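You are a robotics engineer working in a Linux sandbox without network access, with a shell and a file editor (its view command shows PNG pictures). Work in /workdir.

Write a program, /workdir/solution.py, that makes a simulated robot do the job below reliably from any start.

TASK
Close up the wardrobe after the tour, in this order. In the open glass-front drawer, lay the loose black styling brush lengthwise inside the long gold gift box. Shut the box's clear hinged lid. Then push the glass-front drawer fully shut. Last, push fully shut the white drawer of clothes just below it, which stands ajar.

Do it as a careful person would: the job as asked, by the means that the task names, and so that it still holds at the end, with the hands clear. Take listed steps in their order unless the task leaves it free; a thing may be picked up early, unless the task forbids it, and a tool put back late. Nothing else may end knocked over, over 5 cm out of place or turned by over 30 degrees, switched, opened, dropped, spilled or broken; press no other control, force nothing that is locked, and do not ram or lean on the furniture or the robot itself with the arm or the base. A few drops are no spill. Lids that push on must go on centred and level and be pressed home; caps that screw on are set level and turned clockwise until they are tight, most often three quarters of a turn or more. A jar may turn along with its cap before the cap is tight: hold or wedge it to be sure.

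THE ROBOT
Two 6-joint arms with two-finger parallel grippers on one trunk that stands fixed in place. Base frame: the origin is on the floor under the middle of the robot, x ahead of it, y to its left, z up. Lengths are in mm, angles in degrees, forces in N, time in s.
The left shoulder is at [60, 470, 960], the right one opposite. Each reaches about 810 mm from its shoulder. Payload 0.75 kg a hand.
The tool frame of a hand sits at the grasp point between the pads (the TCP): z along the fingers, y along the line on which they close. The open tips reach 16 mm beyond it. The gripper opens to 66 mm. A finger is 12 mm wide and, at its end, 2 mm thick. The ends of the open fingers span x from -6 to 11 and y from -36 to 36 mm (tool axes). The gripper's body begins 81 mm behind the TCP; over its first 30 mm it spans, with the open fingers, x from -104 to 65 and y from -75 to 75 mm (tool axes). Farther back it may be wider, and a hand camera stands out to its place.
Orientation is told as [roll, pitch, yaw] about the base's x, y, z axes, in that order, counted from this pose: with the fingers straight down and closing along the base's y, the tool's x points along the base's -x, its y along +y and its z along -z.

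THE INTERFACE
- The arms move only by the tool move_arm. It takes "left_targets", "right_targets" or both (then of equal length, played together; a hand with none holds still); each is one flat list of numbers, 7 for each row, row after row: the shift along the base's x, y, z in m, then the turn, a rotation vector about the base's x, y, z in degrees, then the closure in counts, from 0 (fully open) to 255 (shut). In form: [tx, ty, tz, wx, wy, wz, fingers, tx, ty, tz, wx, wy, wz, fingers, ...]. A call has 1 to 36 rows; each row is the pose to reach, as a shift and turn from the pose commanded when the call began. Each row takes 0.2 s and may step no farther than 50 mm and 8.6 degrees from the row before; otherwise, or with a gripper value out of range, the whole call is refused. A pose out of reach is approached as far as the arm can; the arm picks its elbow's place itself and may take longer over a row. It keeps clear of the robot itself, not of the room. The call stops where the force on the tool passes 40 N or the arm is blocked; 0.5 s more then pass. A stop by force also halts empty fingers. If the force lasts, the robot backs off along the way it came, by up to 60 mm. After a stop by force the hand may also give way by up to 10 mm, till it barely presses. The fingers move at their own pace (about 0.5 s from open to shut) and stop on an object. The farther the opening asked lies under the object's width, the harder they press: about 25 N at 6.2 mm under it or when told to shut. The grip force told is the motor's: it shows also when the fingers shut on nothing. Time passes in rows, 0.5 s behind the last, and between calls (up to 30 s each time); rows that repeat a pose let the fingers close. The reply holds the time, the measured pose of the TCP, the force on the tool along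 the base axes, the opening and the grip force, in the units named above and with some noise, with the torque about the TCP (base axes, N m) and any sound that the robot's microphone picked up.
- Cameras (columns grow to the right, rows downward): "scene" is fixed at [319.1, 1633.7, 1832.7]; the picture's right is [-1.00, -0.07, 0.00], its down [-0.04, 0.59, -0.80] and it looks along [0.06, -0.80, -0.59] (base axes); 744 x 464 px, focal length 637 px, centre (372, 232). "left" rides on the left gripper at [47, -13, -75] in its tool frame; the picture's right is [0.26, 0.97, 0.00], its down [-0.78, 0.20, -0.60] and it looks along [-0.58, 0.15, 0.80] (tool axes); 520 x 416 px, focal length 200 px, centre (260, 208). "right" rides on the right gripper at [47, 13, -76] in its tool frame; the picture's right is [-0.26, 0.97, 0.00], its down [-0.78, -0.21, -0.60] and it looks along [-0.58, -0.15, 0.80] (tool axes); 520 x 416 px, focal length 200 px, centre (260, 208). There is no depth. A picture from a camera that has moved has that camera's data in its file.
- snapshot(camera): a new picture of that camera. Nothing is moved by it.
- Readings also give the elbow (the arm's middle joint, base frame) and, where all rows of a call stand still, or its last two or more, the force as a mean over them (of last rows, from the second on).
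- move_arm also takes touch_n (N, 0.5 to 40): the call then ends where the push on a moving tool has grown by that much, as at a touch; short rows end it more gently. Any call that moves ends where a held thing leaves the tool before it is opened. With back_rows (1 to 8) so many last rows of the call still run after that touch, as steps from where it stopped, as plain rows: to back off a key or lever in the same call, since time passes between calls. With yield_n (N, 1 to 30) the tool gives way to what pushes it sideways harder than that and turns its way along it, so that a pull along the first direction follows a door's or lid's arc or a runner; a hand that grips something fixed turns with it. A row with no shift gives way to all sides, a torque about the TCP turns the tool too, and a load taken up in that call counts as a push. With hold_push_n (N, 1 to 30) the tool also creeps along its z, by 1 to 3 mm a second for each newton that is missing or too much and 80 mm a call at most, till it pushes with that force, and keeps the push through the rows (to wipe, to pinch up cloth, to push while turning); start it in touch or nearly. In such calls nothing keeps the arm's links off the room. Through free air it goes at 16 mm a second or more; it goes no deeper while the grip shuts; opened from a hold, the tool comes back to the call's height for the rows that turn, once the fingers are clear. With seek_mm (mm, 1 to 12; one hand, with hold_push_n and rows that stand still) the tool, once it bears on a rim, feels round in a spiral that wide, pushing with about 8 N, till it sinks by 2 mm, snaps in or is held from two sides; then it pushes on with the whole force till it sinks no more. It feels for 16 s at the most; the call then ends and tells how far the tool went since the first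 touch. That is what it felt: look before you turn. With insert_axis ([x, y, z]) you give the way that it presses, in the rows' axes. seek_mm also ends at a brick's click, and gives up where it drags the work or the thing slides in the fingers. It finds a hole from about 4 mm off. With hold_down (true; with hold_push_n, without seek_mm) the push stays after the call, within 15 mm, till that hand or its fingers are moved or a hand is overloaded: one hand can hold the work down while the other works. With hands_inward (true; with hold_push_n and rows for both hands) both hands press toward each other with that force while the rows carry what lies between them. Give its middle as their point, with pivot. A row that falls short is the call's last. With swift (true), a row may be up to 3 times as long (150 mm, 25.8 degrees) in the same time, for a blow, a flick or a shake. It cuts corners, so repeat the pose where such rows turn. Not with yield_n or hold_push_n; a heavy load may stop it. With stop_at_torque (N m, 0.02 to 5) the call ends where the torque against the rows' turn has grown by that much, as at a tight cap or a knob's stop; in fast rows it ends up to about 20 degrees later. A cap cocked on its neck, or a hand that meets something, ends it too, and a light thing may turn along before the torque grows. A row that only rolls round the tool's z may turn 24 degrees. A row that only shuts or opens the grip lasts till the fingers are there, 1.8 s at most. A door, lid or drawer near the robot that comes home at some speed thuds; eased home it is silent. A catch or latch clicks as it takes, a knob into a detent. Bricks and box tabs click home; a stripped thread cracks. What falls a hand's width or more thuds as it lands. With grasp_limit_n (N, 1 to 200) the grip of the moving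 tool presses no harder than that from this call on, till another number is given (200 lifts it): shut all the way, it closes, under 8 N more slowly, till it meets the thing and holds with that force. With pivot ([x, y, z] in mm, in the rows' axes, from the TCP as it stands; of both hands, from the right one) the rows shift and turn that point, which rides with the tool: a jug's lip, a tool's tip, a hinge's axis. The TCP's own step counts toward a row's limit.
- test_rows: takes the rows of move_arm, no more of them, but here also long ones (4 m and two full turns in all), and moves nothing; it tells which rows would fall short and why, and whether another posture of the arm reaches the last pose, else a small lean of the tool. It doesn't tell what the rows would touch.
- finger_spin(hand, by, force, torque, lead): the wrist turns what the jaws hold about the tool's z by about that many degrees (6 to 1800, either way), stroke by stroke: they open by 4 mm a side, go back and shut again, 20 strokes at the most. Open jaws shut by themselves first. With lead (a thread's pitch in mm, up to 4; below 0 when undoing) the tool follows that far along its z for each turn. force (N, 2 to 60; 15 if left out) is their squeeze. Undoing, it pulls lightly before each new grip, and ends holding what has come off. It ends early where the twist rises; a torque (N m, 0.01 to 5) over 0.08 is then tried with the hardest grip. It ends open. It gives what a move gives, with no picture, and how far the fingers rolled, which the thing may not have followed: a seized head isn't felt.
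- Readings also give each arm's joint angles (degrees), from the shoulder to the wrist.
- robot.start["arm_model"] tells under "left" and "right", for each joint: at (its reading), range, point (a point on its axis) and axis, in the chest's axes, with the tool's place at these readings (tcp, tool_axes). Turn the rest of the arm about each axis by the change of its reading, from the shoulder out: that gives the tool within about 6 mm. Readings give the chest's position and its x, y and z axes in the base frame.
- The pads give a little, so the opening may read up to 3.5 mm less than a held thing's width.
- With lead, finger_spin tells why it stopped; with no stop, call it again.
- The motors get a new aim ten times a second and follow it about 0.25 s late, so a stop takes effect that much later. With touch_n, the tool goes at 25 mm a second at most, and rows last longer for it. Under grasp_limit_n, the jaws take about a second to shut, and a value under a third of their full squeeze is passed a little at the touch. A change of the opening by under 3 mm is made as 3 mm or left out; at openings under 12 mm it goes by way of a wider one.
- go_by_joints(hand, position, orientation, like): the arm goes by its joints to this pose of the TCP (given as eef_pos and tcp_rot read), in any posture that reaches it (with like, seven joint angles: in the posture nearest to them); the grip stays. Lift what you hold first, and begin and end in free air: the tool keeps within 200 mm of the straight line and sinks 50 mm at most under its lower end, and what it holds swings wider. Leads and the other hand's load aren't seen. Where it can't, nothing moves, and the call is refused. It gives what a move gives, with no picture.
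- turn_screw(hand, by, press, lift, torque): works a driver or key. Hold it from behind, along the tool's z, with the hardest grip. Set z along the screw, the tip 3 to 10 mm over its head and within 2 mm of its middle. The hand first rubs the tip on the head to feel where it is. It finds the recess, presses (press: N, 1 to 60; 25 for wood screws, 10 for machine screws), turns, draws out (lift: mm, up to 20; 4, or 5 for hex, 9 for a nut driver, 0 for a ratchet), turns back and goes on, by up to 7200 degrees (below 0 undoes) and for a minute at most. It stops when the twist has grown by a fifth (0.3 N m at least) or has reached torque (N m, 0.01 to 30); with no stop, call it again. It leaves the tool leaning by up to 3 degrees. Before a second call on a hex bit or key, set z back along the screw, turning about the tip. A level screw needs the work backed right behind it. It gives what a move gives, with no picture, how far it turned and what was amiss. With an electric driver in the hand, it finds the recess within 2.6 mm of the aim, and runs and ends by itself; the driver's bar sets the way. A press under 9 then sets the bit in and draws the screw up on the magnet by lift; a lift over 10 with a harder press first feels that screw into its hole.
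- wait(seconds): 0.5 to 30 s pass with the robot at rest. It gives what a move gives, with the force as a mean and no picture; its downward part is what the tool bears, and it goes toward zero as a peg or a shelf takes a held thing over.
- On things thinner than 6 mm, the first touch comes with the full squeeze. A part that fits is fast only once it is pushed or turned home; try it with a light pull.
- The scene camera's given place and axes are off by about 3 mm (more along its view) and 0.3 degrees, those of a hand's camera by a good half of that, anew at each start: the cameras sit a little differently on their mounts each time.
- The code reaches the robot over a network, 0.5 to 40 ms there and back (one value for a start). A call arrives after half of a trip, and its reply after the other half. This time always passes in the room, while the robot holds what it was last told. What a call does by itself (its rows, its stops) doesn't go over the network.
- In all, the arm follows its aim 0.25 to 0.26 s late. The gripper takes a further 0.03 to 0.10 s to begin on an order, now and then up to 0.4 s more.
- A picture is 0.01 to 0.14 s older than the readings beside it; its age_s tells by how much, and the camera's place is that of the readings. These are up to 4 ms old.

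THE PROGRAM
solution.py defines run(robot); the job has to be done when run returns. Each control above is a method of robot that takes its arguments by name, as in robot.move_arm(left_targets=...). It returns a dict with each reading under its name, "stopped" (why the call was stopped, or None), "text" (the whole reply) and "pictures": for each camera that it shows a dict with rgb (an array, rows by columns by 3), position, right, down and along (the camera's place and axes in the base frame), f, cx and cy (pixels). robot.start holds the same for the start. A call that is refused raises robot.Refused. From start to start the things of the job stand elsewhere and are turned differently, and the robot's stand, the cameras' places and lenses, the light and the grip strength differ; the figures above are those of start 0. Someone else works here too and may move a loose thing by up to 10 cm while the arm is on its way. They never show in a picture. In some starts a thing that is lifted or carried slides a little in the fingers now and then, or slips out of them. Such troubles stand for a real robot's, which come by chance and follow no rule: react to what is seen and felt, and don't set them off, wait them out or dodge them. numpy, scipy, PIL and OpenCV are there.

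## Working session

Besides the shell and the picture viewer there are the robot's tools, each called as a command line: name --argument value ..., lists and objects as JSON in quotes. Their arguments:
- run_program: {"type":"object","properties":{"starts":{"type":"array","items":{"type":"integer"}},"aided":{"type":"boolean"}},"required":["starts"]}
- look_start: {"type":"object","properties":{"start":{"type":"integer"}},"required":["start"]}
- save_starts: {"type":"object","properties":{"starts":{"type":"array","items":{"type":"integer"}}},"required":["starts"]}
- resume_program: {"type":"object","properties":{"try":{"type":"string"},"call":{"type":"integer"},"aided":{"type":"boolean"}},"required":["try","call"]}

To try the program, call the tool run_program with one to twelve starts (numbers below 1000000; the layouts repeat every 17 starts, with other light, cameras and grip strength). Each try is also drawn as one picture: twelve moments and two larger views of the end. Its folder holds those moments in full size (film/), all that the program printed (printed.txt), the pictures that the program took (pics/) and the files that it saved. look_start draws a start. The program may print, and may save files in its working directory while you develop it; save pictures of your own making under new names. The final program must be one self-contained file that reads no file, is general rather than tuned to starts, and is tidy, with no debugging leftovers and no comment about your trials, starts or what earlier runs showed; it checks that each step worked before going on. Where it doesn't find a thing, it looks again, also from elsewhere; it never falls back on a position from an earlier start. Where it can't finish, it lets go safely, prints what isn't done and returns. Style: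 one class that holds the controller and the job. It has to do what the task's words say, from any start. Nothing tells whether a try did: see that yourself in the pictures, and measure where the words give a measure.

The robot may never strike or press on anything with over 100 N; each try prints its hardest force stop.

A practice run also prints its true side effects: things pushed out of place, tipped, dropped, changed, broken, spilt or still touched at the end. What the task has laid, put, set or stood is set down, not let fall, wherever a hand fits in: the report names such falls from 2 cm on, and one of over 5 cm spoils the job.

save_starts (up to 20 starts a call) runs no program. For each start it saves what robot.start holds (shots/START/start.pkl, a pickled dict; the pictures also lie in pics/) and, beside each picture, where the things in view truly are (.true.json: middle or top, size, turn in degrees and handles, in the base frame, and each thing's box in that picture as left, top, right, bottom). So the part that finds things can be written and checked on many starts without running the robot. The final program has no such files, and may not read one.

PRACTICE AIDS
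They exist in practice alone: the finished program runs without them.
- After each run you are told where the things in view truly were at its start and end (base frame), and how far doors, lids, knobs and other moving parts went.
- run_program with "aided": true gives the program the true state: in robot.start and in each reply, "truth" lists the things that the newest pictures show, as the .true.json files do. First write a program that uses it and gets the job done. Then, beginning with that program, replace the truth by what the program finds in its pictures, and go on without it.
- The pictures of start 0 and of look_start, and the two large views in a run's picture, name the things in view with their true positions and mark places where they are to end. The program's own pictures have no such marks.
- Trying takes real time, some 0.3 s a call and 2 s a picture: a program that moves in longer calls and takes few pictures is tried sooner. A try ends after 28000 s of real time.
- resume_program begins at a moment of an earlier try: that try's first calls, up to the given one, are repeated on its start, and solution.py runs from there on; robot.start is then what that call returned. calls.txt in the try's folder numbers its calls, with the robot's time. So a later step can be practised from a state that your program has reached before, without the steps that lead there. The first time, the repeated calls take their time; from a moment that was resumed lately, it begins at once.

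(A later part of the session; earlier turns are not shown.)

```bash
cd /workdir && cat > /tmp/mont.py <<'E'
import glob, os, sys, cv2, numpy as np
for name, starts in (('a', (1034, 1025)), ('b', (1023, 1026, 1022)), ('c', (1020, 1021, 1033)), ('d', (1024, 1036))):
    tiles = []
    for s in starts:
        fs = [f for f in sorted(glob.glob(f'runs/078_start{s}/pics/*_left.*')) if not f.endswith('json')][2:-2]
        for f in fs:
            im = cv2.resize(cv2.imread(f), (190, 152), interpolation=cv2.INTER_AREA)
            im = np.clip(255 * (im / 255.) ** 0.7, 0, 255).astype(np.uint8)
            cv2.putText(im, f'{s} {os.path.basename(f)[:3]}', (2, 12), 0, 0.42, (0, 255, 255), 1)
            tiles.append(im)
        while len(tiles) % 9: tiles.append(np.zeros_like(tiles[0]))
    cv2.imwrite(f'/tmp/final_{name}.png', np.vstack([np.hstack(tiles[i:i+9]) for i in range(0, len(tiles), 9)]))
E
python /tmp/mont.py; ls -la /tmp/final_?.png
```

```text
-rw-r--r-- 1 agent agent 2623604 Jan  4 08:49 /tmp/final_a.png
-rw-r--r-- 1 agent agent 2799838 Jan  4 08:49 /tmp/final_b.png
-rw-r--r-- 1 agent agent 2695480 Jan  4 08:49 /tmp/final_c.png
-rw-r--r-- 1 agent agent 1194577 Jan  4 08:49 /tmp/final_d.png
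```

View /tmp/final_a.png

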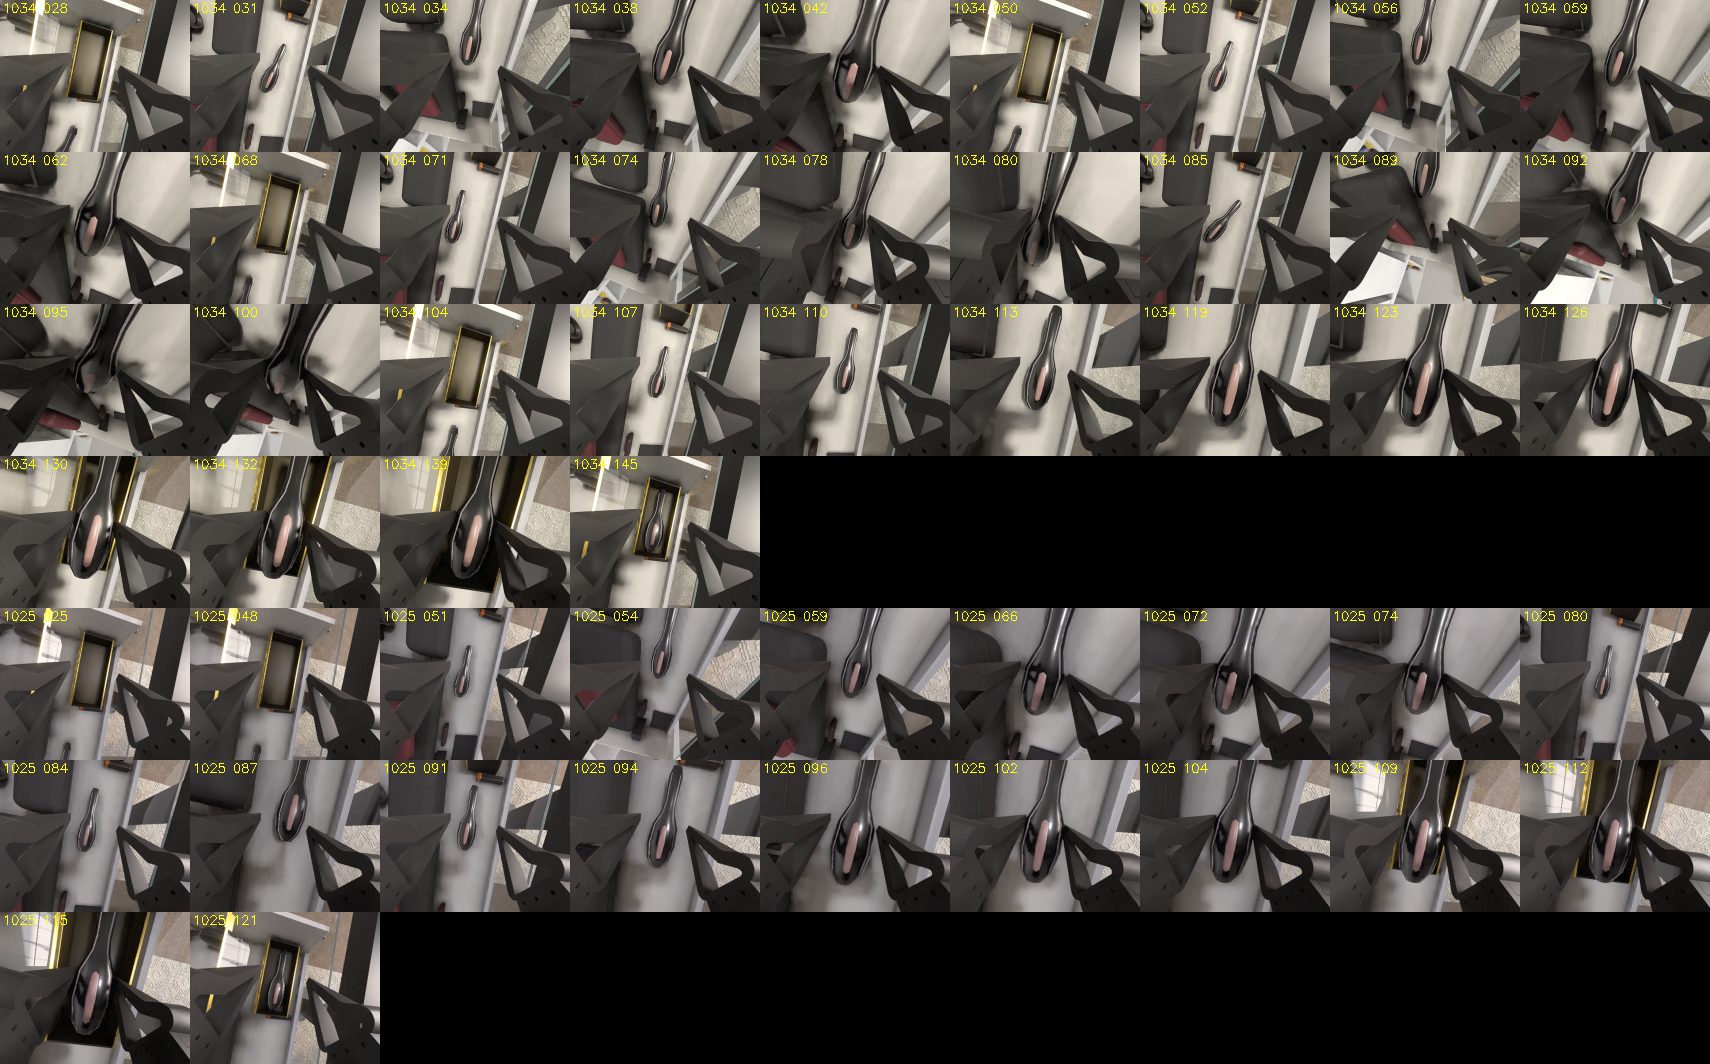

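View /tmp/final_b.png

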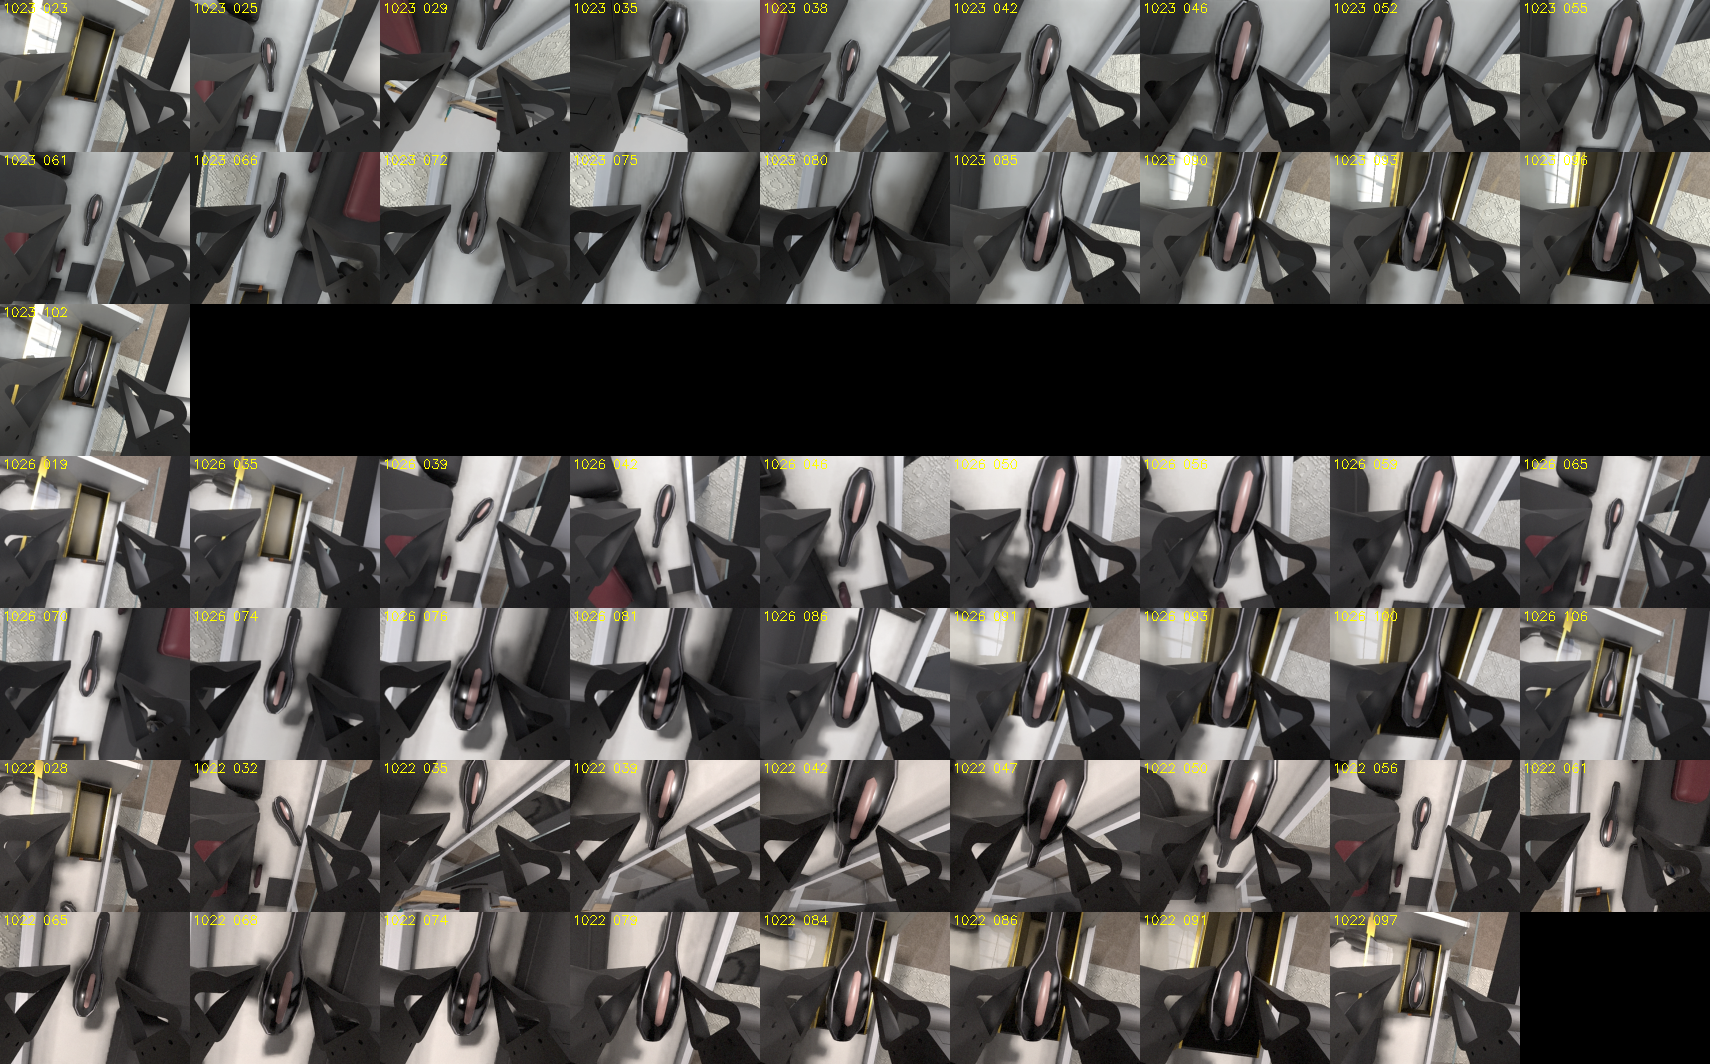

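View /tmp/final_c.png

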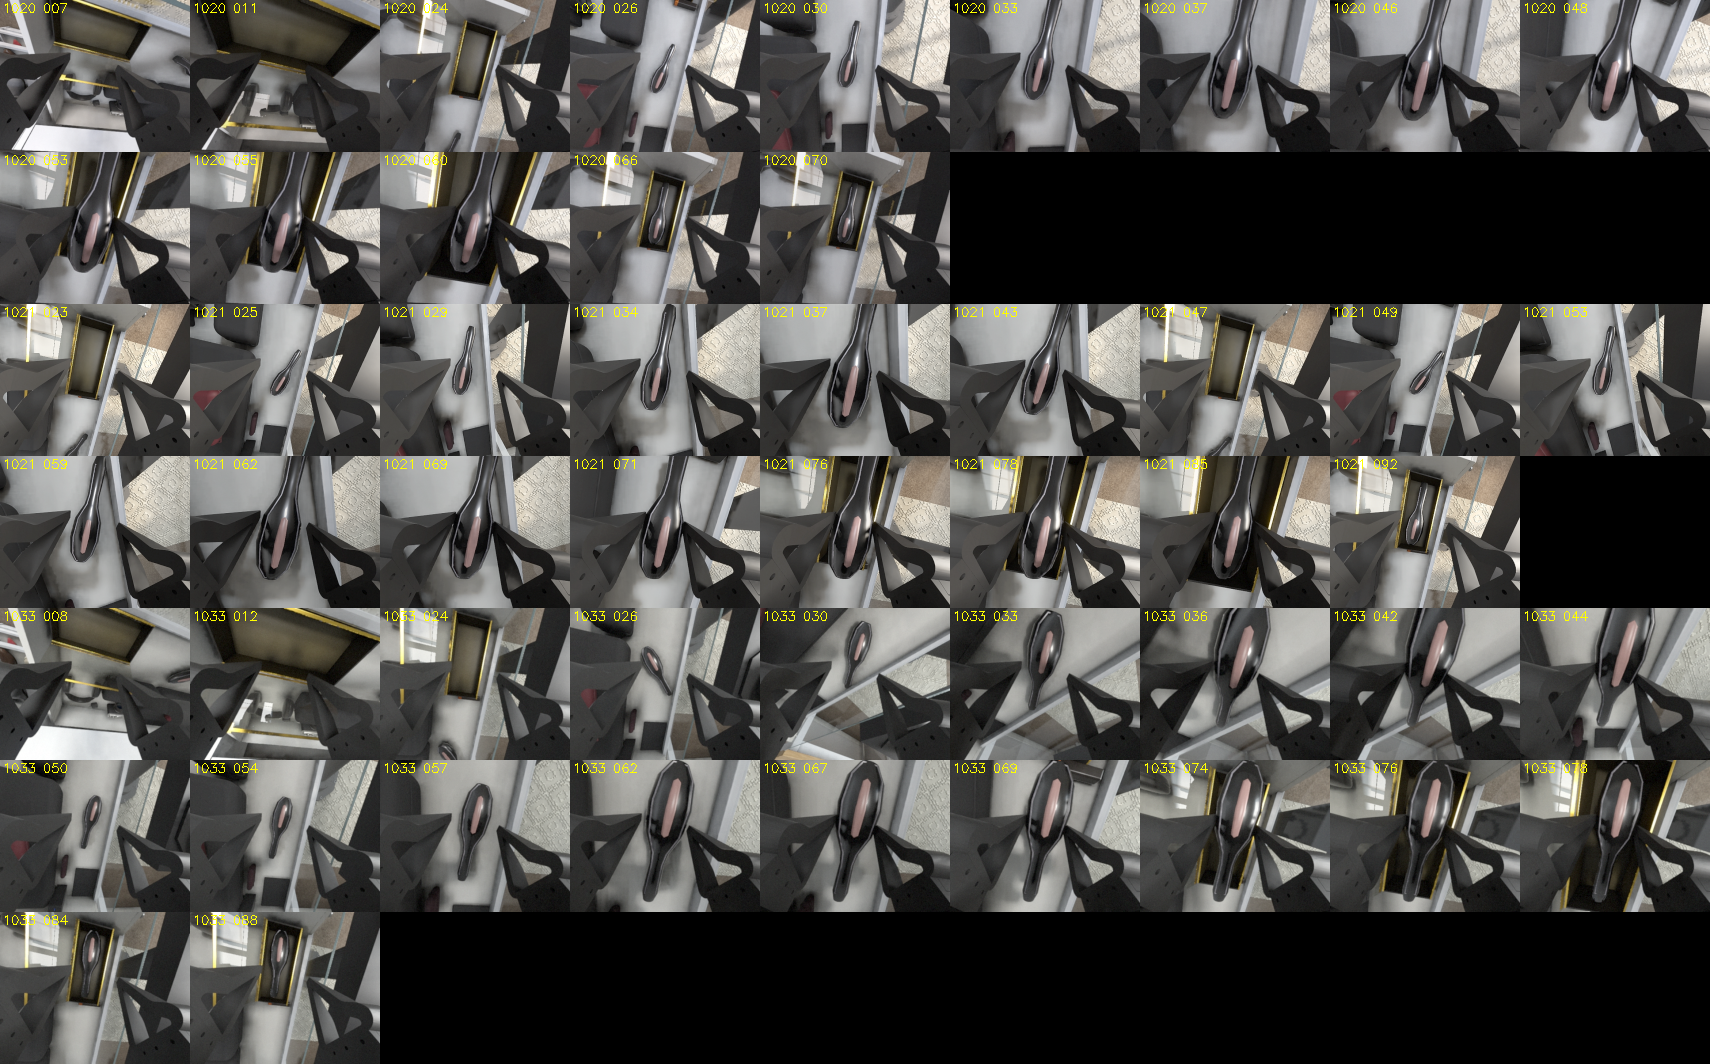

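View /tmp/final_d.png

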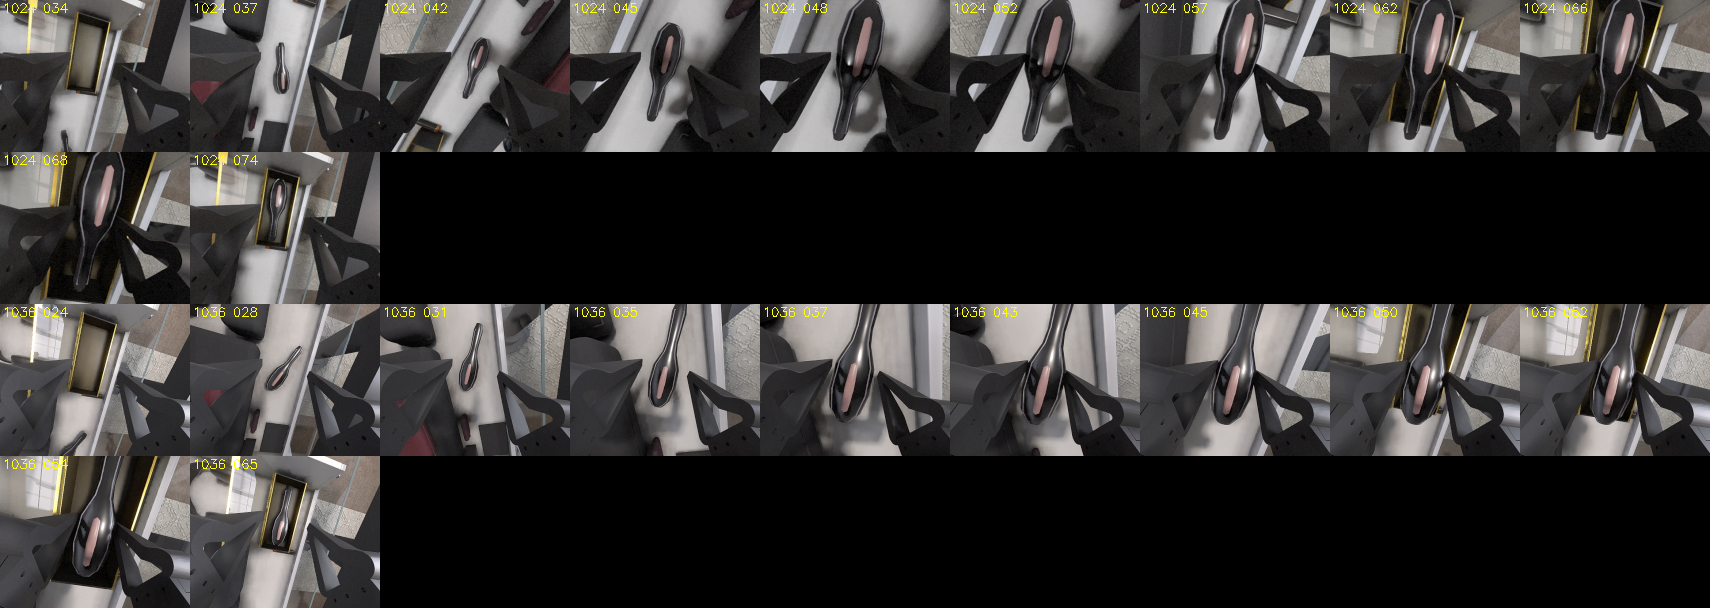

